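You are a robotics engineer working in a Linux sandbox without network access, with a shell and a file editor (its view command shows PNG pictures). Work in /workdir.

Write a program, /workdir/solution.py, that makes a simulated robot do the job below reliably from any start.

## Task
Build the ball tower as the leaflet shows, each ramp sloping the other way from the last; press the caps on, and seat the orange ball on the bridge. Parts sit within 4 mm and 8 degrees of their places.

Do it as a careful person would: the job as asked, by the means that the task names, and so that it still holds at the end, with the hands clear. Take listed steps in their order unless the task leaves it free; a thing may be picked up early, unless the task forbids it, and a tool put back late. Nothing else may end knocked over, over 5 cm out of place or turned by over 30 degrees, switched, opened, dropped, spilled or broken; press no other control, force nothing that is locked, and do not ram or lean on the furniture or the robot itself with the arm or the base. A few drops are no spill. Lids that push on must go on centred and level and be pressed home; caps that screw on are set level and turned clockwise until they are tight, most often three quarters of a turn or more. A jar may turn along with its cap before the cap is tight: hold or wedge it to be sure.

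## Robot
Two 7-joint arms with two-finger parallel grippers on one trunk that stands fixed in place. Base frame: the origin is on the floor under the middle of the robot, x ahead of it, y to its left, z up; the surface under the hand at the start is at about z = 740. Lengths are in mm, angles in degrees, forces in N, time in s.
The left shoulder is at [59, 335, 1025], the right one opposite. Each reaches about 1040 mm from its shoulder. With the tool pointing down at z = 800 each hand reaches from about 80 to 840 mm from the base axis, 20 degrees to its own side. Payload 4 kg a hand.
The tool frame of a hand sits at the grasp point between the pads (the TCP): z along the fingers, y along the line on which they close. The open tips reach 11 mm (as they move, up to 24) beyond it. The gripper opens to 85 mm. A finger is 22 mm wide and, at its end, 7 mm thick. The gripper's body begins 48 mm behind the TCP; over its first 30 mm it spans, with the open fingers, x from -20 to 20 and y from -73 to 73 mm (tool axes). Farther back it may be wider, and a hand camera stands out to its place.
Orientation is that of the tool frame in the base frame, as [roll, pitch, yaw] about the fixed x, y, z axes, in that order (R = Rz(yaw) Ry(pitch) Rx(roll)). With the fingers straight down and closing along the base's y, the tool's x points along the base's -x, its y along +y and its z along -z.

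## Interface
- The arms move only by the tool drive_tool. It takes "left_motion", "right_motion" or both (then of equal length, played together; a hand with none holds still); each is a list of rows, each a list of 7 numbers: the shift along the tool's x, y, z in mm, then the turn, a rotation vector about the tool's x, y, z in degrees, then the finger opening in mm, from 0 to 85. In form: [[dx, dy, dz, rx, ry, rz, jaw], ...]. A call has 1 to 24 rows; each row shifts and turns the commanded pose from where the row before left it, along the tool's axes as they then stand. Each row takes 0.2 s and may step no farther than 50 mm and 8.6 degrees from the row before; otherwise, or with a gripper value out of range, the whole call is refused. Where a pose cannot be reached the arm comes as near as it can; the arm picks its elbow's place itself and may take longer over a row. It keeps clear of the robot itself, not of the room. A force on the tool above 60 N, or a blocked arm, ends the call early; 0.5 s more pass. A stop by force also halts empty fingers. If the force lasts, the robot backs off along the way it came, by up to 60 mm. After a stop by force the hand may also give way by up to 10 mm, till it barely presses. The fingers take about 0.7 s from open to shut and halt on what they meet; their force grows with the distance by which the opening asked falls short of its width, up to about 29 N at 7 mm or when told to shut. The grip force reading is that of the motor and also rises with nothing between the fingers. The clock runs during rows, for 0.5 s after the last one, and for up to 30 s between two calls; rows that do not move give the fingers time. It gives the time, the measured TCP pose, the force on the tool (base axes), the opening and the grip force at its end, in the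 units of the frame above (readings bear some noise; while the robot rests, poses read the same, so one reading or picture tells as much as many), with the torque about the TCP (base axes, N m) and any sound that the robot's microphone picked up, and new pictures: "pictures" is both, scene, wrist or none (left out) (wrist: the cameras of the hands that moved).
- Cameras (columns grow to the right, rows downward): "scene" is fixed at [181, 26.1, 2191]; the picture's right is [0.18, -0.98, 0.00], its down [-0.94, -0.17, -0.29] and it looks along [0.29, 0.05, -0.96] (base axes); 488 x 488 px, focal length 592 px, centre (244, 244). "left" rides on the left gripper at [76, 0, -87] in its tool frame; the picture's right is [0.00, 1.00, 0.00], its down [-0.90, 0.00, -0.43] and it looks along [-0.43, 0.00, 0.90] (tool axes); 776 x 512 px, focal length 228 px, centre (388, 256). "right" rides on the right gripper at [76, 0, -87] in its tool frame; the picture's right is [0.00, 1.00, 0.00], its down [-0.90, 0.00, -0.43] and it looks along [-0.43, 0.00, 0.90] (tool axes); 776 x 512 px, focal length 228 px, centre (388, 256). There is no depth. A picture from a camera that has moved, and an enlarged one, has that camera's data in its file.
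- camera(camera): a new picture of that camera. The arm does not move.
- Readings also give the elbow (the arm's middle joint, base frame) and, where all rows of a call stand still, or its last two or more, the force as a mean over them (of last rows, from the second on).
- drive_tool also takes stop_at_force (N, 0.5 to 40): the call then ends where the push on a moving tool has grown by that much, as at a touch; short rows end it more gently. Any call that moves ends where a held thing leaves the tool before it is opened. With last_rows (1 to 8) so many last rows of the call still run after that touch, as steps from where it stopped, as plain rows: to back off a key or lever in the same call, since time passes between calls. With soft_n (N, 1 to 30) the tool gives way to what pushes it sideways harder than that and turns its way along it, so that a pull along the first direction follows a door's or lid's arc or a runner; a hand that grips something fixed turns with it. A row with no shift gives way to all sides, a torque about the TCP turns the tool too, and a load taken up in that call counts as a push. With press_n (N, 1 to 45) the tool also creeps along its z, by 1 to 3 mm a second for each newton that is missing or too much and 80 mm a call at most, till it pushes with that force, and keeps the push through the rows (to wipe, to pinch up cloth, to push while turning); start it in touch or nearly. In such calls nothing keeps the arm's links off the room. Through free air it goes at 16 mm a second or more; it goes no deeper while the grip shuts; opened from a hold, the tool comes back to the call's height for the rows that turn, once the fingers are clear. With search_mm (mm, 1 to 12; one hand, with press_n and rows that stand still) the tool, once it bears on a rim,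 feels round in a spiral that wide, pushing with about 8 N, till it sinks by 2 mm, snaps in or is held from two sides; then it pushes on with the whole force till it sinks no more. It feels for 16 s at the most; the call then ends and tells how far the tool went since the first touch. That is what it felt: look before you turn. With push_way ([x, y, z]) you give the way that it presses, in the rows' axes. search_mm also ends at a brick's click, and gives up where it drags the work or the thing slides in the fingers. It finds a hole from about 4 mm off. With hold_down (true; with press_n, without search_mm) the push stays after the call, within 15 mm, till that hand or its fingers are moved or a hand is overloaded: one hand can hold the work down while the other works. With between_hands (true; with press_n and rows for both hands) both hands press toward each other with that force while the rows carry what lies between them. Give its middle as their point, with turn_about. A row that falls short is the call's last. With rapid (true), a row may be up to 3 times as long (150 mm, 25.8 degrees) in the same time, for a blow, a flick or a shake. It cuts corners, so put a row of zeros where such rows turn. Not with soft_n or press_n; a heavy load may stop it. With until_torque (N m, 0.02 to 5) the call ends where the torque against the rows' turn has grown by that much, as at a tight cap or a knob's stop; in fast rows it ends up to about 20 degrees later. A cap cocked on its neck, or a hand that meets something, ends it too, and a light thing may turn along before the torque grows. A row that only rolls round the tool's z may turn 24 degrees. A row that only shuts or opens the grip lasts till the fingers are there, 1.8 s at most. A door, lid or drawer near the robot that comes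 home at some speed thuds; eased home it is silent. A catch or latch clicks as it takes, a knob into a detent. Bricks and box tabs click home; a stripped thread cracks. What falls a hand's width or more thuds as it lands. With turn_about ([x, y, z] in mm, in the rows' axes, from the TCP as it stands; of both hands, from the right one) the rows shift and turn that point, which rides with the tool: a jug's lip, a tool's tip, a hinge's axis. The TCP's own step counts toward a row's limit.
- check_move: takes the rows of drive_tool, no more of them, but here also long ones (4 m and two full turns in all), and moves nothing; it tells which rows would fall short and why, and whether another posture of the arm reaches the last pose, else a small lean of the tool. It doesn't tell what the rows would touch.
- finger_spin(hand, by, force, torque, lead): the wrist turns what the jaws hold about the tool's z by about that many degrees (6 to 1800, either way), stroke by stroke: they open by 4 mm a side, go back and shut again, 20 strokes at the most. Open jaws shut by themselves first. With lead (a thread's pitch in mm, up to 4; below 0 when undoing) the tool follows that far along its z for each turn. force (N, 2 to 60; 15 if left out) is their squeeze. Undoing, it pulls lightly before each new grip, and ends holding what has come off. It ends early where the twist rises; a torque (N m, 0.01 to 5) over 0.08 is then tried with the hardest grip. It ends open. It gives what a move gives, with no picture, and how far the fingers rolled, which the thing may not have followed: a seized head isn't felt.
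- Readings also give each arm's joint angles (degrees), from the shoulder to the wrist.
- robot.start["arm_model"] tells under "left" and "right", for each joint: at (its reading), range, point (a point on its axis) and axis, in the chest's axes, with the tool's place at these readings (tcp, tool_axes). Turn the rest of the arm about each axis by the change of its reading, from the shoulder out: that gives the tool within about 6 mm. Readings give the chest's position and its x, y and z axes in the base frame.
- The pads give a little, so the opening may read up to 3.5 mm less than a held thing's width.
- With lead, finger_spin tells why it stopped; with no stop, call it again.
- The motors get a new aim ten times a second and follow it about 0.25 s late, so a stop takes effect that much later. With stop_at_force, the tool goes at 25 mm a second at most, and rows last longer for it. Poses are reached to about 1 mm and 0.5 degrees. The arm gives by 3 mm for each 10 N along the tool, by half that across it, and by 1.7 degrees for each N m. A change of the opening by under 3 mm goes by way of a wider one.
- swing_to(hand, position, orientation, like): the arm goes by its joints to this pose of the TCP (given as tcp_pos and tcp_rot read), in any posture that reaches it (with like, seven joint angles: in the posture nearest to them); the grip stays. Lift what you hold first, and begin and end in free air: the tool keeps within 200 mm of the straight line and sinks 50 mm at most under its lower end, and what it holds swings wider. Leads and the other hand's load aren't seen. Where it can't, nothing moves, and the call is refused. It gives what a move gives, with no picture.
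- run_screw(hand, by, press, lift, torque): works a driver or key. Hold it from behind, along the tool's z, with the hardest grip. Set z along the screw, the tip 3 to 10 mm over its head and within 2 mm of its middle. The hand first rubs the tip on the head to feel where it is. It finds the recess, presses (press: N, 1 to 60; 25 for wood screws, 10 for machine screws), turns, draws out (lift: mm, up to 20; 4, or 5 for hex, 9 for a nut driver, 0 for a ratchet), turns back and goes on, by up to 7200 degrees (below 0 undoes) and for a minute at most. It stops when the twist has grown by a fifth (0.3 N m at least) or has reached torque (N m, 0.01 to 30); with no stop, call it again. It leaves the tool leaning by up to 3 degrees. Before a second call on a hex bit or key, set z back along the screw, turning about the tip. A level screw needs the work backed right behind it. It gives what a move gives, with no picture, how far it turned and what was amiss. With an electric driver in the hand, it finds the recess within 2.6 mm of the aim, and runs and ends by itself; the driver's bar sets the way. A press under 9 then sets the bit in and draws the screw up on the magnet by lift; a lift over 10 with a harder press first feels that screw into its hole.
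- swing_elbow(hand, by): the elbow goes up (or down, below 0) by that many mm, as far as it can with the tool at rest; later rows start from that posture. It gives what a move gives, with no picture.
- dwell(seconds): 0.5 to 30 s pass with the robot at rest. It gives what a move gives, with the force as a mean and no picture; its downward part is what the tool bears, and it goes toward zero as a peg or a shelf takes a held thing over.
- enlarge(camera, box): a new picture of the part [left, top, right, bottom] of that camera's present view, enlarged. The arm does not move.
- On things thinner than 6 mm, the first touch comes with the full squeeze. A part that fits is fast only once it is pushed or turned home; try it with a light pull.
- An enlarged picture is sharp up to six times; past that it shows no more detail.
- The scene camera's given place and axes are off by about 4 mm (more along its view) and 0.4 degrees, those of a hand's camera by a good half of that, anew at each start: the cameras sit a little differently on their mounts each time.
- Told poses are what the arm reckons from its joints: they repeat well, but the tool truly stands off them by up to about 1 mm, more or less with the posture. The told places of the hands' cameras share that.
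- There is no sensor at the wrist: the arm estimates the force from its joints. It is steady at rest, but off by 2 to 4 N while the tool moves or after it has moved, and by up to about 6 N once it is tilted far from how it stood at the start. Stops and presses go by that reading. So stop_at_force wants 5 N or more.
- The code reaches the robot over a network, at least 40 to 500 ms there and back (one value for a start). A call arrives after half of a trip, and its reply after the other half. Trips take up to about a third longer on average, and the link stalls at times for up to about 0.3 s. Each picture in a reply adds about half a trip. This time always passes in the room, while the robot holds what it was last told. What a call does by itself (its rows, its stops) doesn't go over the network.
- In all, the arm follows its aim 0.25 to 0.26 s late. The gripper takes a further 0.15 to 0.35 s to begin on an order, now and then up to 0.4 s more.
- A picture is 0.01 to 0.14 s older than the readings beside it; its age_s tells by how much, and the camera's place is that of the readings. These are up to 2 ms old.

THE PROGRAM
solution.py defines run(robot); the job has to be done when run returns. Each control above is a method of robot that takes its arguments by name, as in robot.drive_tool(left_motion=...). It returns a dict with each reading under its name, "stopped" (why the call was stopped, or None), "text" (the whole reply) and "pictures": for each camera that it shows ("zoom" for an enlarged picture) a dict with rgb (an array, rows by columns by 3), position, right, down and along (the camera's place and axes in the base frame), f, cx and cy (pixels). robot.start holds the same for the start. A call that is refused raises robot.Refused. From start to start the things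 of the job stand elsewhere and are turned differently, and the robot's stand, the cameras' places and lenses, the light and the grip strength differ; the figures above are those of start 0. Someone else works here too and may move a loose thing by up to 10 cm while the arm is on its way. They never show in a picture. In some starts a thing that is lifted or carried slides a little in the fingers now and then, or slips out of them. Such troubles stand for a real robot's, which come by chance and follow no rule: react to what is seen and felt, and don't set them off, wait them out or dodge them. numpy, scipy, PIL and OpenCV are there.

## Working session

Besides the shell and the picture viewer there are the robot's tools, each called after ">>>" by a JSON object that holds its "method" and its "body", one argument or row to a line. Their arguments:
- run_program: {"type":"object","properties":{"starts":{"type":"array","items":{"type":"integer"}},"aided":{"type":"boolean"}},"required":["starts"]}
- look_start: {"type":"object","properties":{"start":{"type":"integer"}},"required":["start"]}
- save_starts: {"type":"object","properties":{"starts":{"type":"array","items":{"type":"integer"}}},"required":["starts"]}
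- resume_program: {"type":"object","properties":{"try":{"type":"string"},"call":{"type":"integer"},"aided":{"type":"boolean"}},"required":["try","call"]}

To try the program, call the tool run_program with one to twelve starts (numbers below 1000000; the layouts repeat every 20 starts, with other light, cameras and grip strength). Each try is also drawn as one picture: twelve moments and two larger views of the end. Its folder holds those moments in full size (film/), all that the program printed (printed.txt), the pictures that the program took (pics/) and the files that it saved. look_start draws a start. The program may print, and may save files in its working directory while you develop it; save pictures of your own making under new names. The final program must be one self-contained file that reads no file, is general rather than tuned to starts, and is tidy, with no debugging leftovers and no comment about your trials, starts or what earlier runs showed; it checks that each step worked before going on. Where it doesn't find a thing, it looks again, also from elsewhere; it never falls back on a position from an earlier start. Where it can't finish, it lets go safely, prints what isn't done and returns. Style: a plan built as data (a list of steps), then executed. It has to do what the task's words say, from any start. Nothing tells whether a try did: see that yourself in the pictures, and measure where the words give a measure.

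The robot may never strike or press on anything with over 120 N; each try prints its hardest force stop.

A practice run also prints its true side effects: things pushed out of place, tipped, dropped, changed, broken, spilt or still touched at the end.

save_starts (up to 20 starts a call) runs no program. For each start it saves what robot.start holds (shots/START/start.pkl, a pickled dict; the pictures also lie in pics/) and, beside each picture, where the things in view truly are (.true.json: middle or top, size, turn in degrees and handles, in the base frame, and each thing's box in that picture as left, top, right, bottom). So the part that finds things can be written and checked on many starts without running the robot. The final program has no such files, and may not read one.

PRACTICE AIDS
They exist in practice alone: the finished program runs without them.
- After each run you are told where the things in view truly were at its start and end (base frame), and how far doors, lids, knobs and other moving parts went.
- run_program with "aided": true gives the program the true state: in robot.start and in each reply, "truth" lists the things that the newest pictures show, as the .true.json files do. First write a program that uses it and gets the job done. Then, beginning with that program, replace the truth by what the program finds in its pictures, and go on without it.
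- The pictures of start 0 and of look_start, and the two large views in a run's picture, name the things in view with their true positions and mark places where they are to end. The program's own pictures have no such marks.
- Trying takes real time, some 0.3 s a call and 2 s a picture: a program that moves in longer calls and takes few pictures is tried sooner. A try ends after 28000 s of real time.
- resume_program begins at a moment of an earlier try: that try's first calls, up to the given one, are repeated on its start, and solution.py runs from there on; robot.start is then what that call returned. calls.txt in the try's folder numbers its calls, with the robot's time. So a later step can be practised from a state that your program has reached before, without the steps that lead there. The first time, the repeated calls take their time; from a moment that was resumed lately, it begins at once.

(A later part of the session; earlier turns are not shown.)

View /workdir/v/sc0.png

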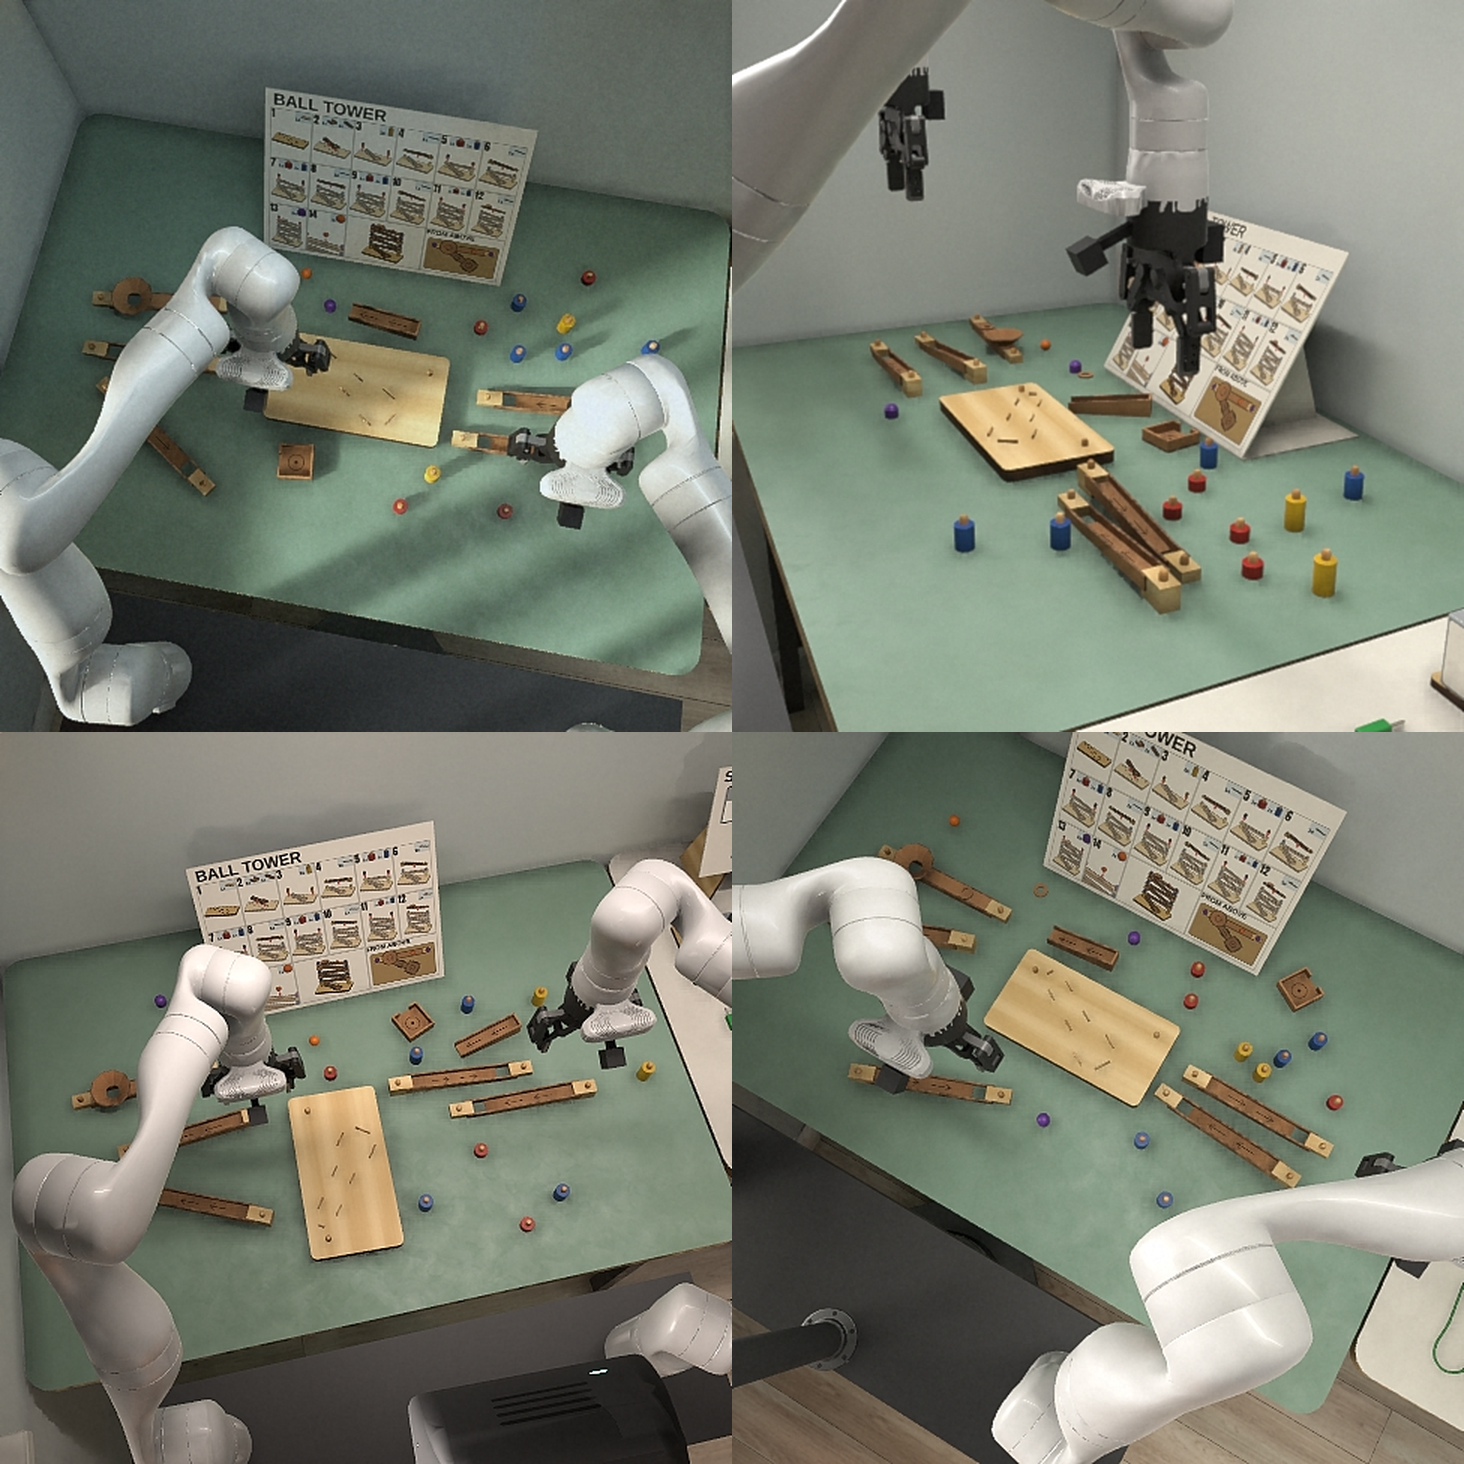

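View /workdir/v/sc1.png

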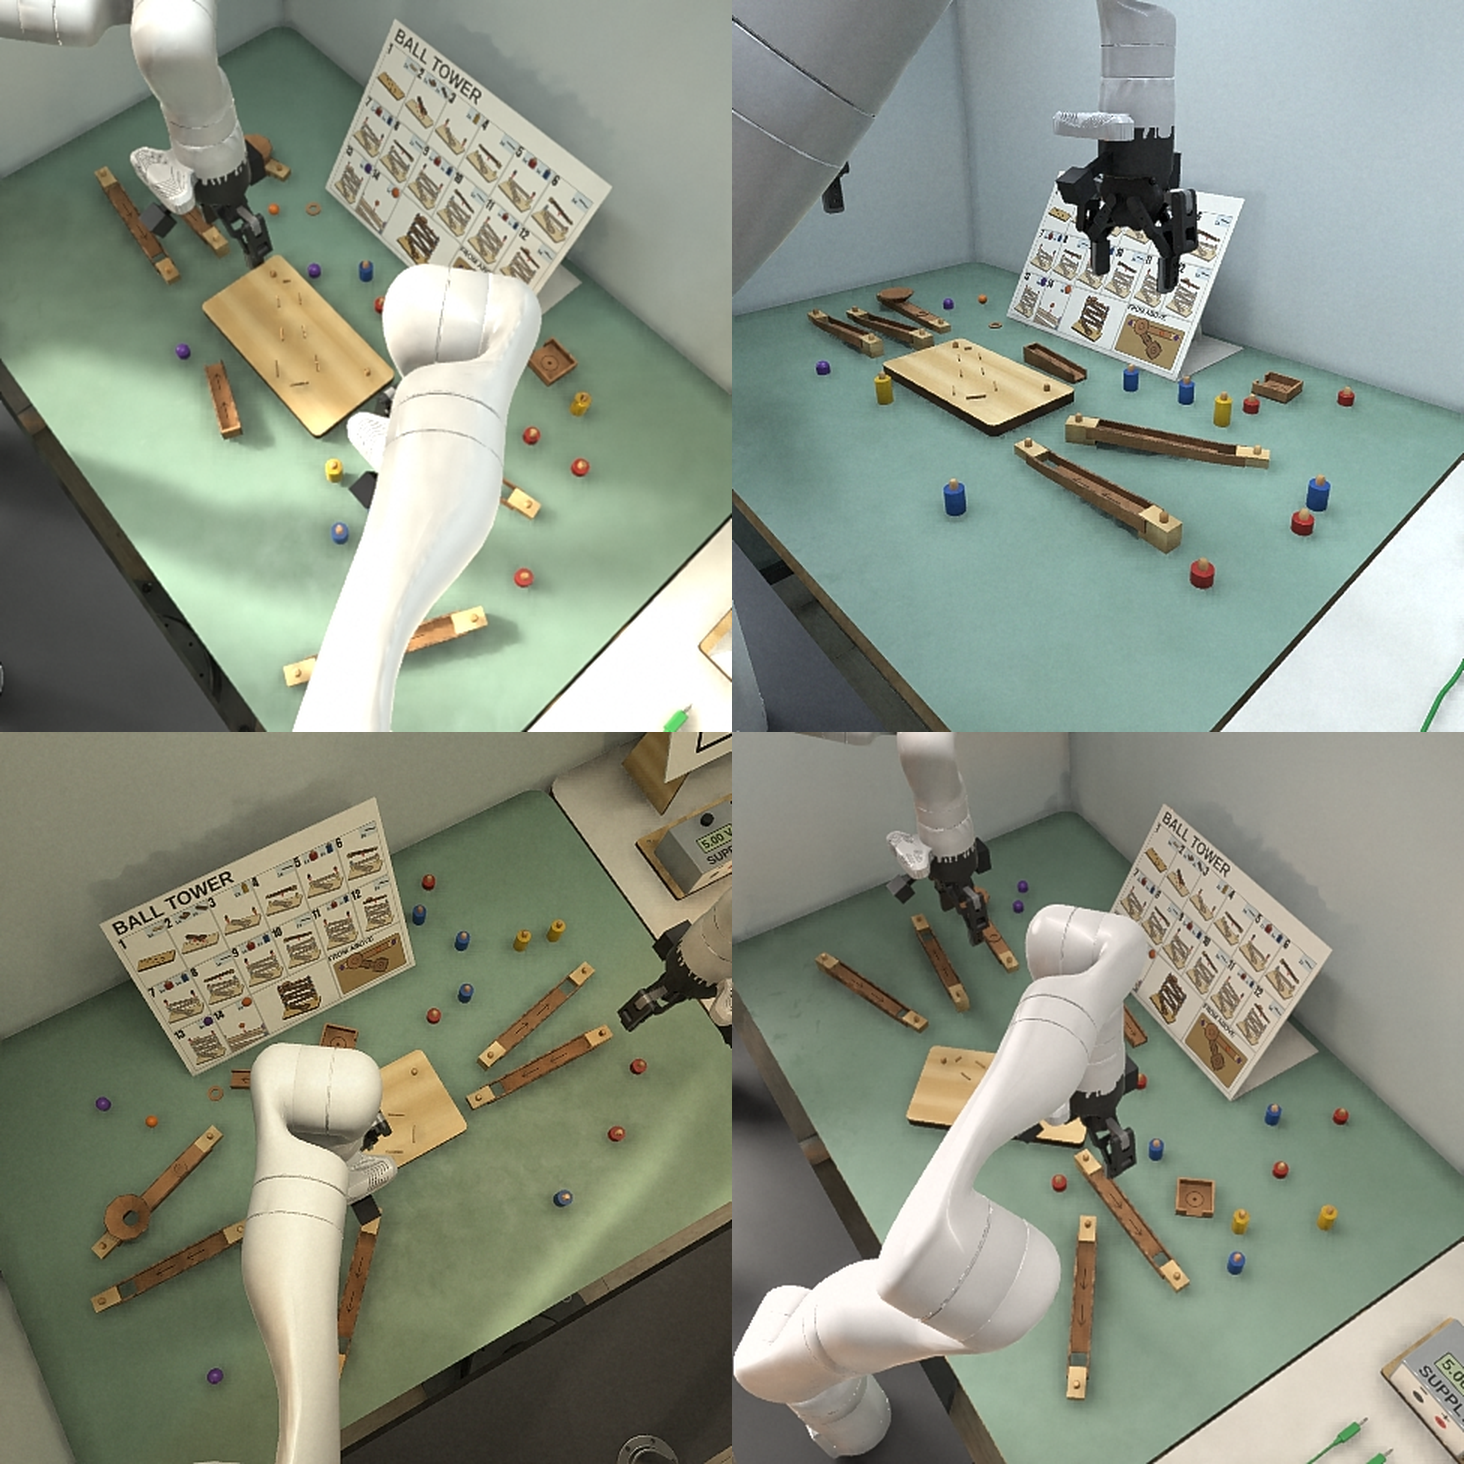

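```bash
cd /workdir; python3 -c "
import json,pickle
for s in range(20):
    T={}
    for c in ['scene','left','right']:
        for t in json.load(open(f'shots/{s}/pics/000_{c}.true.json'))['things']:
            T[(t['name'],tuple(t['centre']))]=t
    d=pickle.load(open(f'shots/{s}/start.pkl','rb'))
    print(s,'L',d['left_tcp_pos'],d['left_tcp_rot'],'R',d['right_tcp_pos'],d['right_tcp_rot'],'chest',d['chest position'], 'f', d['pictures']['left']['f'], d['pictures']['right']['f'], d['pictures']['scene']['f'], d['pictures']['scene']['position'])
    print('    ', '; '.join('%s %s %d'%(k[0].replace('tower ','').replace(' pillar',''),[int(x) for x in k[1]],t['yaw']) for k,t in sorted(T.items())))
"
```

```text
0 L [500.5, 212.0, 1036.5] [180.0, 0.0, 180.0] R [425.4, -175.3, 1070.3] [179.9, 0.1, -180.0] chest [0.0, -0.1, 1024.9] f 227.8 227.8 592.2 [ 181.    26.1 2191. ]
     blue [664, -141, 760] 32; blue [681, -217, 760] -69; blue [713, -360, 760] 102; blue [755, -130, 760] 99; catch pad [418, 192, 749] -82; red [376, 11, 753] 123; red [399, -156, 753] 159; red [825, -244, 753] -25; run-out [684, 91, 754] -98; base [557, 115, 755] -90; ramp [418, 427, 759] 56; ramp [507, -184, 759] -88; ramp [550, 455, 759] -89; ramp [588, -215, 759] -86; yellow [435, -31, 764] -87; yellow [730, -214, 764] 157
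1 L [426.9, 170.3, 1086.3] [-180.0, 0.0, 180.0] R [546.5, -307.2, 987.3] [-180.0, 0.0, -179.9] chest [0.2, -0.0, 1025.0] f 227.8 227.8 670.4 [  101.4 -1107.8  1274.6]
     blue [384, -162, 760] -144; blue [480, -203, 760] 66; blue [738, -88, 760] 57; blue [850, -241, 760] -136; catch pad [733, 3, 749] -170; red [626, -193, 753] 31; red [637, -344, 753] -36; red [689, -142, 753] -117; run-out [707, 141, 754] -33; base [557, 115, 755] -90; ramp [464, 457, 759] -91; ramp [527, -239, 759] -91; ramp [562, 471, 759] -84; ramp [572, -200, 759] 90; yellow [683, -403, 764] -63; yellow [737, -277, 764] 102
2 L [516.3, 171.5, 1003.7] [179.9, 0.2, 179.8] R [466.1, -279.8, 1082.3] [180.0, 0.1, 180.0] chest [-0.1, -0.0, 1024.7] f 227.8 227.8 573.3 [  -7.1  123.5 2156.4]
     blue [333, -292, 760] -34; blue [363, -63, 760] 127; blue [633, -111, 760] -171; blue [716, -229, 760] -117; catch pad [705, -123, 749] -155; red [293, -221, 753] 90; red [635, 46, 753] 63; red [665, -492, 753] -174; run-out [646, -250, 754] -76; base [449, 59, 755] -2; ramp [445, 312, 759] -114; ramp [512, -276, 759] -93; ramp [571, 302, 759] -86; ramp [577, -180, 759] 87; yellow [516, -505, 764] -135; yellow [702, -363, 764] -53
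3 L [375.9, -11.4, 1030.1] [179.9, 0.0, -180.0] R [481.1, -578.6, 1011.5] [180.0, 0.0, 180.0] chest [-0.0, -0.0, 1024.6] f 227.8 227.8 475.3 [ 226.9 -301.3 1870.4]
     blue [374, -339, 760] -107; blue [438, -263, 760] 135; blue [670, -396, 760] -1; blue [726, -434, 760] 177; catch pad [796, -369, 749] 148; red [649, -503, 753] 136; red [687, -220, 753] 28; red [743, -204, 753] 152; run-out [681, -15, 754] -86; base [557, -85, 755] -90; ramp [351, 76, 759] 111; ramp [513, -374, 759] -96; ramp [554, 270, 759] -73; ramp [572, -400, 759] 90; yellow [631, -377, 764] 5; yellow [647, -335, 764] 164
4 L [519.1, 160.3, 1003.6] [-180.0, 0.0, -180.0] R [496.3, -220.4, 1002.7] [-179.9, -0.1, 179.9] chest [0.2, -0.1, 1024.9] f 227.8 227.8 495.0 [ 282.3 -380.  1753.8]
     blue [418, -157, 760] -159; blue [480, -160, 760] -49; blue [534, -164, 760] 133; blue [721, 143, 760] -178; catch pad [829, -162, 749] -95; red [565, -359, 753] -63; red [701, 81, 753] 137; red [720, -227, 753] -123; run-out [416, 112, 754] -112; base [557, 115, 755] -90; ramp [371, -305, 759] -25; ramp [492, 465, 759] 84; ramp [574, 456, 759] -91; ramp [613, -182, 759] 103; yellow [468, -85, 764] 60; yellow [805, -240, 764] 101
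5 L [372.9, 48.2, 1047.6] [-180.0, 0.0, 180.0] R [544.9, -311.2, 992.4] [-179.9, 0.1, 179.9] chest [-0.1, -0.0, 1024.6] f 227.8 227.8 445.4 [  26.5 -762.8 1193.8]
     blue [357, -223, 760] -87; blue [647, -505, 760] 163; blue [722, -157, 760] 141; blue [747, -243, 760] 50; catch pad [869, -323, 749] -86; red [458, -485, 753] 170; red [596, -515, 753] 52; red [790, -328, 753] -22; run-out [686, -23, 754] 89; base [557, 15, 755] -90; ramp [482, -307, 759] -93; ramp [515, 359, 759] -91; ramp [581, 318, 759] -88; ramp [619, -309, 759] 120; yellow [436, 71, 764] -125; yellow [730, -319, 764] 64
6 L [506.1, 197.2, 999.3] [180.0, 0.0, -180.0] R [478.8, -256.1, 1022.1] [179.9, 0.0, 180.0] chest [0.0, -0.1, 1025.0] f 227.8 227.8 469.8 [ 350.4  232.2 1849.7]
     blue [326, -98, 760] -117; blue [695, -140, 760] 49; blue [781, -184, 760] -78; blue [860, -144, 760] -142; catch pad [720, 89, 749] 49; red [373, -231, 753] 119; red [450, -325, 753] -105; red [911, -193, 753] 22; run-out [718, 219, 754] -120; base [567, 120, 755] -89; ramp [358, 254, 759] -43; ramp [522, 476, 759] -91; ramp [526, -180, 759] -91; ramp [606, -227, 759] 104; yellow [719, -334, 764] -84; yellow [732, -273, 764] 80
7 L [519.4, 159.3, 1000.9] [-180.0, 0.0, 180.0] R [445.3, -312.4, 1052.6] [-179.8, 0.1, 179.9] chest [0.2, -0.2, 1024.9] f 227.8 227.8 583.0 [ 145.1 -783.8 1910.1]
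     blue [607, -437, 760] -149; blue [624, -217, 760] 90; blue [678, -37, 760] 74; blue [819, -267, 760] 51; catch pad [626, -316, 749] 50; red [468, -180, 753] -119; red [683, -89, 753] 29; red [765, -351, 753] -134; run-out [737, 41, 754] 86; base [481, 10, 755] -43; ramp [391, -365, 759] 53; ramp [396, 343, 759] 109; ramp [522, -292, 759] 91; ramp [536, 348, 759] -98; yellow [652, -390, 764] -8; yellow [763, -456, 764] -82
8 L [518.7, 162.1, 1007.8] [-180.0, 0.0, 180.0] R [501.6, -300.7, 999.0] [-180.0, 0.0, 179.9] chest [-0.0, 0.1, 1024.7] f 227.8 227.8 597.5 [   18.9 -1266.5  1208.6]
     blue [477, -329, 760] -112; blue [667, -221, 760] 18; blue [668, -412, 760] -91; blue [688, -350, 760] 87; catch pad [703, -58, 749] -21; red [386, -200, 753] -148; red [715, -193, 753] -101; red [770, -529, 753] 85; run-out [709, 55, 754] -92; base [497, 48, 755] 179; ramp [392, 271, 759] 15; ramp [551, -492, 759] -175; ramp [568, -307, 759] 82; ramp [579, 365, 759] -88; yellow [599, -98, 764] -27; yellow [635, -152, 764] -66
9 L [441.2, 129.0, 1038.7] [-180.0, 0.0, -180.0] R [484.2, -247.1, 1064.3] [179.9, 0.1, 179.9] chest [-0.2, -0.1, 1024.7] f 227.8 227.8 487.9 [ 212.   188.3 1859.6]
     blue [420, -238, 760] 112; blue [677, -116, 760] -174; blue [683, -238, 760] 8; blue [730, -288, 760] -89; catch pad [685, -8, 749] 70; red [643, -190, 753] -9; red [681, -432, 753] 48; red [787, -229, 753] -119; run-out [712, 136, 754] 111; base [477, 16, 755] -6; ramp [511, -259, 759] -90; ramp [515, 404, 759] -93; ramp [516, 188, 759] 0; ramp [564, -227, 759] 93; yellow [419, -144, 764] -152; yellow [817, -324, 764] -126
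10 L [374.7, 35.4, 1020.3] [180.0, 0.0, -179.9] R [527.4, -339.9, 1006.6] [-180.0, 0.1, 180.0] chest [-0.2, -0.2, 1024.7] f 227.8 227.8 634.7 [  -91.7 -1100.   1246.6]
     blue [368, -178, 760] -22; blue [397, 8, 760] -93; blue [632, -203, 760] -41; blue [796, -234, 760] 46; catch pad [708, -104, 749] 120; red [675, -269, 753] 127; red [676, -396, 753] -74; red [719, -236, 753] 91; run-out [727, 63, 754] 83; base [545, -6, 755] -89; ramp [327, 262, 759] -83; ramp [456, -337, 759] -89; ramp [557, -306, 759] 96; ramp [562, 376, 759] -98; yellow [687, -476, 764] 13; yellow [737, -300, 764] -161
11 L [459.7, 290.3, 1053.7] [-179.9, 0.1, -179.8] R [511.1, -185.7, 1045.5] [180.0, 0.0, 180.0] chest [-0.2, 0.0, 1024.8] f 227.8 227.8 645.3 [ 186.7  219.5 2212.8]
     blue [744, -151, 760] 173; blue [748, -280, 760] 78; blue [764, 161, 760] 71; blue [891, -261, 760] 7; catch pad [735, 73, 749] 178; red [382, 46, 753] 41; red [401, -112, 753] -114; red [677, -232, 753] -145; run-out [451, 226, 754] -90; base [595, 187, 755] -91; ramp [399, 450, 759] 21; ramp [532, -192, 759] -86; ramp [588, 482, 759] -83; ramp [620, -180, 759] 87; yellow [677, -22, 764] 38; yellow [696, -155, 764] 70
12 L [500.1, 213.2, 1032.3] [179.9, -0.1, 180.0] R [497.9, -218.5, 1041.1] [179.9, 0.1, 180.0] chest [0.1, -0.1, 1024.9] f 227.8 227.8 652.8 [ 148.1  205.5 2194.2]
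     blue [679, -283, 760] 97; blue [729, -360, 760] -115; blue [757, -123, 760] 7; blue [835, -136, 760] -70; catch pad [637, 1, 749] -71; red [437, -99, 753] -88; red [659, -79, 753] -127; red [675, -331, 753] -11; run-out [707, 157, 754] 76; base [449, 114, 755] 110; ramp [409, -258, 759] 133; ramp [439, 462, 759] -53; ramp [579, -245, 759] 93; ramp [593, 441, 759] -90; yellow [775, -267, 764] -47; yellow [885, -110, 764] 38
13 L [459.0, 25.0, 984.1] [-180.0, 0.0, -180.0] R [473.0, -379.2, 1085.2] [180.0, 0.0, -180.0] chest [-0.1, 0.0, 1024.7] f 227.8 227.8 486.8 [ 304.5   39.9 1885. ]
     blue [571, -276, 760] 115; blue [624, -218, 760] 1; blue [644, -343, 760] -55; blue [652, -535, 760] -10; catch pad [692, -145, 749] 35; red [751, -307, 753] -122; red [846, -358, 753] -176; red [895, -430, 753] -47; run-out [698, 0, 754] -118; base [386, -74, 755] -150; ramp [447, -465, 759] 107; ramp [503, 267, 759] 88; ramp [572, 252, 759] -82; ramp [581, -437, 759] 89; yellow [634, -294, 764] 163; yellow [696, -345, 764] 115
14 L [374.3, -35.5, 1040.1] [180.0, 0.0, -180.0] R [486.0, -472.1, 1079.6] [180.0, 0.0, -179.9] chest [-0.0, -0.2, 1025.0] f 227.8 227.8 653.0 [  -5.4   52.8 2204.9]
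     blue [521, -356, 760] 35; blue [593, -229, 760] -20; blue [733, -319, 760] -86; blue [769, -503, 760] 122; catch pad [716, -195, 749] -80; red [610, -275, 753] 110; red [671, -396, 753] 104; red [672, -324, 753] 45; run-out [697, -34, 754] 90; base [490, -95, 755] -170; ramp [371, 185, 759] -84; ramp [381, -408, 759] -78; ramp [498, 259, 759] -105; ramp [579, -447, 759] 88; yellow [517, -268, 764] 147; yellow [704, -462, 764] -40
15 L [456.7, 48.7, 993.6] [-180.0, 0.0, 180.0] R [530.4, -448.8, 1036.4] [180.0, 0.1, -179.9] chest [-0.0, -0.1, 1024.9] f 227.8 227.8 443.6 [ 288.8 -165.5 1900.2]
     blue [454, -301, 760] 83; blue [659, -297, 760] 141; blue [761, -397, 760] 17; blue [795, -476, 760] 99; catch pad [852, -334, 749] -59; red [657, -231, 753] -111; red [672, -32, 753] 128; red [716, -90, 753] -155; run-out [695, 52, 754] -165; base [524, 6, 755] -93; ramp [433, 336, 759] 52; ramp [513, -296, 759] -93; ramp [581, 340, 759] -90; ramp [604, -312, 759] 92; yellow [384, -300, 764] -33; yellow [712, -299, 764] -104
16 L [509.3, 188.5, 1026.7] [-180.0, 0.0, -180.0] R [488.1, -237.6, 1035.6] [180.0, 0.0, 180.0] chest [-0.0, 0.0, 1024.9] f 227.8 227.8 454.4 [ 295.7  -25.7 1870.2]
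     blue [671, -245, 760] 32; blue [685, -129, 760] 61; blue [701, -330, 760] 0; blue [717, -372, 760] -80; catch pad [708, 51, 749] -81; red [457, -102, 753] -66; red [729, -24, 753] -167; red [744, -222, 753] 26; run-out [679, 163, 754] -58; base [435, 68, 755] 162; ramp [394, 351, 759] 34; ramp [513, -224, 759] -94; ramp [550, 406, 759] -87; ramp [605, -199, 759] 86; yellow [361, -229, 764] 78; yellow [641, 39, 764] 121
17 L [418.4, 190.7, 1089.7] [-180.0, 0.0, -179.9] R [485.6, -246.2, 1011.9] [179.9, 0.1, 179.9] chest [0.2, 0.1, 1024.7] f 227.8 227.8 461.7 [ 324.  -516.1 1721.8]
     blue [647, -238, 760] 153; blue [679, -307, 760] -153; blue [723, -149, 760] 161; blue [870, -287, 760] 0; catch pad [707, -28, 749] 133; red [618, -438, 753] -159; red [686, -104, 753] 104; red [695, 87, 753] -56; run-out [711, 194, 754] 110; base [464, 96, 755] -144; ramp [376, 364, 759] 154; ramp [502, -200, 759] -90; ramp [557, 512, 759] -94; ramp [579, -201, 759] 90; yellow [378, -203, 764] -26; yellow [871, -183, 764] 129
18 L [488.8, 238.2, 1030.8] [-180.0, 0.0, -179.9] R [520.8, -153.5, 1023.4] [179.8, -0.1, -180.0] chest [0.1, -0.1, 1024.8] f 227.8 227.8 433.1 [ 172.9 -736.1 1102.4]
     blue [374, -54, 760] 27; blue [732, -12, 760] -90; blue [747, -126, 760] 81; blue [913, -202, 760] 61; catch pad [402, 256, 749] -77; red [393, 123, 753] 58; red [509, -13, 753] -167; red [728, 155, 753] -47; run-out [684, 259, 754] 94; base [566, 200, 755] -90; ramp [404, 524, 759] 33; ramp [474, -223, 759] 80; ramp [562, 550, 759] -89; ramp [565, -122, 759] 85; yellow [667, 9, 764] -90; yellow [919, -76, 764] 78
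19 L [424.4, 177.6, 1067.0] [180.0, 0.1, -179.9] R [436.4, -142.9, 1087.5] [180.0, -0.1, -180.0] chest [-0.0, 0.0, 1024.9] f 227.8 227.8 454.1 [ 249.2 -779.2 1070.8]
     blue [403, -152, 760] -112; blue [604, 104, 760] 102; blue [686, -42, 760] 33; blue [765, -126, 760] -110; catch pad [691, 44, 749] 75; red [573, -265, 753] -158; red [653, 117, 753] -100; red [696, -191, 753] -148; run-out [685, 259, 754] 54; base [396, 217, 755] -30; ramp [518, 572, 759] -91; ramp [520, -125, 759] -93; ramp [572, -100, 759] 90; ramp [640, 518, 759] -66; yellow [321, -188, 764] -11; yellow [628, -162, 764] -1
```

```bash
cd /workdir; cat > solution.py <<'EOF'
import numpy as np
from scipy.spatial.transform import Rotation as Rot
def R_of(rpy): return Rot.from_euler('xyz', rpy, degrees=True).as_matrix()
def goto(robot, st, hand, p, R, jaw):
    p0=np.array(st[hand+'_tcp_pos']); R0=R_of(st[hand+'_tcp_rot'])
    rv=Rot.from_matrix(R0.T@R).as_rotvec()
    n=int(max(np.ceil(np.linalg.norm(p-p0)/45),np.ceil(np.degrees(np.linalg.norm(rv))/8),1))
    rows=[];Rc=R0
    for i in range(n):
        rows.append(list(Rc.T@(p-p0)/n)+list(np.degrees(rv)/n)+[jaw]); Rc=Rc@Rot.from_rotvec(rv/n).as_matrix()
    for i in range(0,n,24):
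        st=robot.drive_tool(**{hand+'_motion':[[float(x) for x in r] for r in rows[i:i+24]]})
    print(st['text'])
    return st
def run(robot):
    st=robot.start
    print([k for k in dir(robot) if not k.startswith('_')])
    for t in st.get('truth',[]): print(t)
    for b in [[170,55,265,150],[260,65,365,170],[170,110,265,190],[250,120,345,195]]:
        r=robot.enlarge(camera='scene',box=b)
        print({k:(v if k!='rgb' else v.shape) for k,v in r['pictures']['zoom'].items()})
    # camera on the far side of the hand, looking at the leaflet
    R=Rot.from_euler('y',-45,degrees=True).as_matrix()@R_of([180,0,180])
    st=goto(robot,st,'left',np.array([620,130,1000.]),R,85)
    r=robot.camera(camera='left')
    print(r.keys(), r['text'])
    r=robot.enlarge(camera='left',box=[288,100,488,300])
    print({k:(v if k!='rgb' else v.shape) for k,v in r['pictures']['zoom'].items()})
EOF
```

```text
(no output)
```

>>> {"method": "run_program", "body": {
  "starts": [0],
  "aided": true
}}

```text
start 0: the program ran to its end; ended at 4 s after 7 calls; force stops 0; side effects: none; picture: runs/002_start0/film.png
truly, at the start (base frame, mm): tower base middle [557.0, 115.0, 755.0], turned -90.0 degrees; run-out middle [684.0, 91.0, 754.0], turned -98.0 degrees; catch pad middle [418.0, 192.0, 749.0], turned -82.0 degrees; yellow pillar middle [435.0, -31.0, 764.0], turned -87.0 degrees; yellow pillar middle [730.0, -214.0, 764.0], turned 157.0 degrees; tower ramp middle [418.0, 427.0, 759.0], turned 56.0 degrees; blue pillar middle [713.0, -360.0, 760.0], turned 102.0 degrees; red pillar middle [376.0, 11.0, 753.0], turned 123.0 degrees; tower ramp middle [507.0, -184.0, 759.0], turned -88.0 degrees; blue pillar middle [664.0, -141.0, 760.0], turned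 32.0 degrees; red pillar middle [825.0, -244.0, 753.0], turned -25.0 degrees; tower ramp middle [550.0, 455.0, 759.0], turned -89.0 degrees; blue pillar middle [755.0, -130.0, 760.0], turned 99.0 degrees; red pillar middle [399.0, -156.0, 753.0], turned 159.0 degrees; tower ramp middle [588.0, -215.0, 759.0], turned -86.0 degrees; blue pillar middle [681.0, -217.0, 760.0], turned -69.0 degrees
truly, at the end (base frame, mm): tower base middle [557.0, 115.0, 755.0], turned -90.0 degrees; run-out middle [684.0, 91.0, 754.0], turned -98.0 degrees; catch pad middle [418.0, 192.0, 749.0], turned -82.0 degrees; yellow pillar middle [435.0, -31.0, 764.0], turned -87.0 degrees; yellow pillar middle [730.0, -214.0, 764.0], turned 157.0 degrees; tower ramp middle [418.0, 427.0, 759.0], turned 56.0 degrees; blue pillar middle [713.0, -360.0, 760.0], turned 102.0 degrees; red pillar middle [376.0, 11.0, 753.0], turned 123.0 degrees; tower ramp middle [507.0, -184.0, 759.0], turned -88.0 degrees; blue pillar middle [664.0, -141.0, 760.0], turned 32.0 degrees; red pillar middle [825.0, -244.0, 753.0], turned -25.0 degrees; tower ramp middle [550.0, 455.0, 759.0], turned -89.0 degrees; blue pillar middle [755.0, -130.0, 760.0], turned 99.0 degrees; red pillar middle [399.0, -156.0, 753.0], turned 159.0 degrees; tower ramp middle [588.0, -215.0, 759.0], turned -86.0 degrees; blue pillar middle [681.0, -217.0, 760.0], turned -69.0 degrees
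.0, -156.0, 753.0], 'size': [23.0, 23.0, 26.0], 'yaw': 159.0, 'tilt': 0, 'foot_top_z': [740.0, 766.0]}
{'name': 'tower ramp', 'centre': [588.0, -215.0, 759.0], 'size': [260.0, 29.0, 38.0], 'yaw': -86.0, 'tilt': 0, 'foot_top_z': [740.0, 778.0]}
{'name': 'blue pillar', 'centre': [681.0, -217.0, 760.0], 'size': [23.0, 23.0, 40.0], 'yaw': -69.0, 'tilt': 0, 'foot_top_z': [740.0, 780.0]}
{'position': array([ 181. ,   26.1, 2191. ]), 'right': array([ 0.1767, -0.9843,  0.    ]), 'down': array([-0.942 , -0.1691, -0.2899]), 'along': array([ 0.2853,  0.0512, -0.9571]), 'f': 3041.8, 'cx': 380.1, 'cy': 970.9, 'age_s': 0.102, 'rgb': (488, 488, 3)}
{'position': array([ 181. ,   26.1, 2191. ]), 'right': array([ 0.1767, -0.9843,  0.    ]), 'down': array([-0.942 , -0.1691, -0.2899]), 'along': array([ 0.2853,  0.0512, -0.9571]), 'f': 2752.1, 'cx': -74.4, 'cy': 831.9, 'age_s': 0.128, 'rgb': (488, 488, 3)}
{'position': array([ 181. ,   26.1, 2191. ]), 'right': array([ 0.1767, -0.9843,  0.    ]), 'down': array([-0.942 , -0.1691, -0.2899]), 'along': array([ 0.2853,  0.0512, -0.9571]), 'f': 3041.8, 'cx': 380.1, 'cy': 726.9, 'age_s': 0.134, 'rgb': (488, 488, 3)}
{'position': array([ 181. ,   26.1, 2191. ]), 'right': array([ 0.1767, -0.9843,  0.    ]), 'down': array([-0.942 , -0.1691, -0.2899]), 'along': array([ 0.2853,  0.0512, -0.9571]), 'f': 3041.8, 'cx': -30.8, 'cy': 688.3, 'age_s': 0.113, 'rgb': (488, 488, 3)}
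time: 3.1
left_tcp_pos: [620.0, 130.1, 999.8]
left_tcp_rot: [179.8, 44.8, -179.8]
left_contact_force: [0.6, 1.2, -1.8]
left_torque: [0.19, -0.1, -0.1]
left_grip_width: 85.3
left_finger_force: 0.1
left_joint angles: [31.8, 21.2, 1.9, 107.7, 63.5, 23.0, 95.4]
left_elbow: [192.1, 254.0, 1417.1]
right_tcp_pos: [425.4, -175.1, 1070.2]
right_tcp_rot: [179.9, 0.0, -180.0]
right_contact_force: [-0.1, 0.8, -0.8]
right_torque: [-0.2, -0.03, -0.01]
right_grip_width: 85.3
right_finger_force: 0.1
right_joint angles: [-12.0, 17.4, -47.1, 87.3, 12.8, 80.9, 144.3]
right_elbow: [177.1, -362.0, 1427.9]
left joints allow a turn about the tool's z of: [80.0, -360.0]
chest position: [0.0, -0.1, 1024.9]
chest axes: [[1.0, 0.0, 0.0], [0.0, 1.0, 0.0], [0.0, 0.0, 1.0]]
dict_keys(['stopped', 'text', 'taken', 'truth', 'pictures']) taken
{'position': array([ 504.7,  129.1, 1008.8]), 'right': array([-0.0048,  1.    ,  0.0023]), 'down': array([ 3.350e-01, -5.000e-04,  9.422e-01]), 'along': array([ 0.9422,  0.0053, -0.335 ]), 'f': 583.2, 'cx': 388.0, 'cy': 399.4, 'age_s': 0.135, 'rgb': (512, 776, 3)}
```

```bash
cd /workdir; ls -R runs/002_start0; cat runs/002_start0/calls.txt; head -c 1500 runs/002_start0/printed.txt; python3 -c "
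from PIL import Image
import glob
fs=sorted(glob.glob('runs/002_start0/pics/*zoom*.png'))
print(fs)
M=Image.new('RGB',(1464,1464))
for i in range(4):
    M.paste(Image.open(fs[i]).resize((732,732),Image.LANCZOS),((i%2)*732,(i//2)*732))
M.save('v/a.png')
"
```

```text
runs/002_start0:
calls.txt
film
film.png
pics
printed.txt
solution.py

runs/002_start0/film:
00_0s.png
01_0s.png
02_0s.png
03_0s.png
04_0s.png
05_0s.png
06_4s.png
07_4s.png
08_4s.png
09_4s.png
10_4s.png
11_4s.png

runs/002_start0/pics:
000_left.json
000_left.png
000_right.json
000_right.png
000_scene.json
000_scene.png
001_zoom.json
001_zoom.png
002_zoom.json
002_zoom.png
003_zoom.json
003_zoom.png
004_zoom.json
004_zoom.png
006_left.json
006_left.png
007_zoom.json
007_zoom.png
1 0.1 s enlarge
2 0.4 s enlarge
3 0.6 s enlarge
4 0.9 s enlarge
5 3.1 s drive_tool
6 3.3 s camera
7 3.6 s enlarge
['Refused', 'start']
{'name': 'tower base', 'centre': [557.0, 115.0, 755.0], 'size': [290.0, 154.0, 30.0], 'yaw': -90.0, 'tilt': 0, 'foot_top_z': [740.0, 770.0]}
{'name': 'run-out', 'centre': [684.0, 91.0, 754.0], 'size': [122.0, 29.0, 28.0], 'yaw': -98.0, 'tilt': 0, 'foot_top_z': [740.0, 768.0]}
{'name': 'catch pad', 'centre': [418.0, 192.0, 749.0], 'size': [56.0, 56.0, 18.0], 'yaw': -82.0, 'tilt': 0, 'foot_top_z': [740.0, 758.0]}
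{'name': 'yellow pillar', 'centre': [435.0, -31.0, 764.0], 'size': [23.0, 23.0, 48.0], 'yaw': -87.0, 'tilt': 0, 'foot_top_z': [740.0, 788.0]}
{'name': 'yellow pillar', 'centre': [730.0, -214.0, 764.0], 'size': [23.0, 23.0, 48.0], 'yaw': 157.0, 'tilt': 0, 'foot_top_z': [740.0, 788.0]}
{'name': 'tower ramp', 'centre': [418.0, 427.0, 759.0], 'size': [260.0, 29.0, 38.0], 'yaw': 56.0, 'tilt': 0, 'foot_top_z': [740.0, 778.0]}
{'name': 'blue pillar', 'centre': [713.0, -360.0, 760.0], 'size': [23.0, 23.0, 40.0], 'yaw': 102.0, 'tilt': 0, 'foot_top_z': [740.0, 780.0]}
{'name': 'red pillar', 'centre': [376.0, 11.0, 753.0], 'size': [23.0, 23.0, 26.0], 'yaw': 123.0, 'tilt': 0, 'foot_top_z': [740.0, 766.0]}
{'name': 'tower ramp', 'centre': [507.0, -184.0, 759.0], 'size': [260.0, 29.0, 38.0], 'yaw': -88.0, 'tilt': 0, 'foot_top_z': [740.0, 778.0]}
{'name': 'blue pillar', 'centre': [664.0, -141.0, 760.0], 'size': [23.0, 23.0, 40.0], 'yaw': 32.0, 'tilt': 0, 'foot_top_z': [740.0, 780.0]}
{'name': 'red pillar', 'centre': [825.0, -244.0, 753.0], 'size': [23.0, 23.0, 26['runs/002_start0/pics/001_zoom.png', 'runs/002_start0/pics/002_zoom.png', 'runs/002_start0/pics/003_zoom.png', 'runs/002_start0/pics/004_zoom.png', 'runs/002_start0/pics/007_zoom.png']
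```

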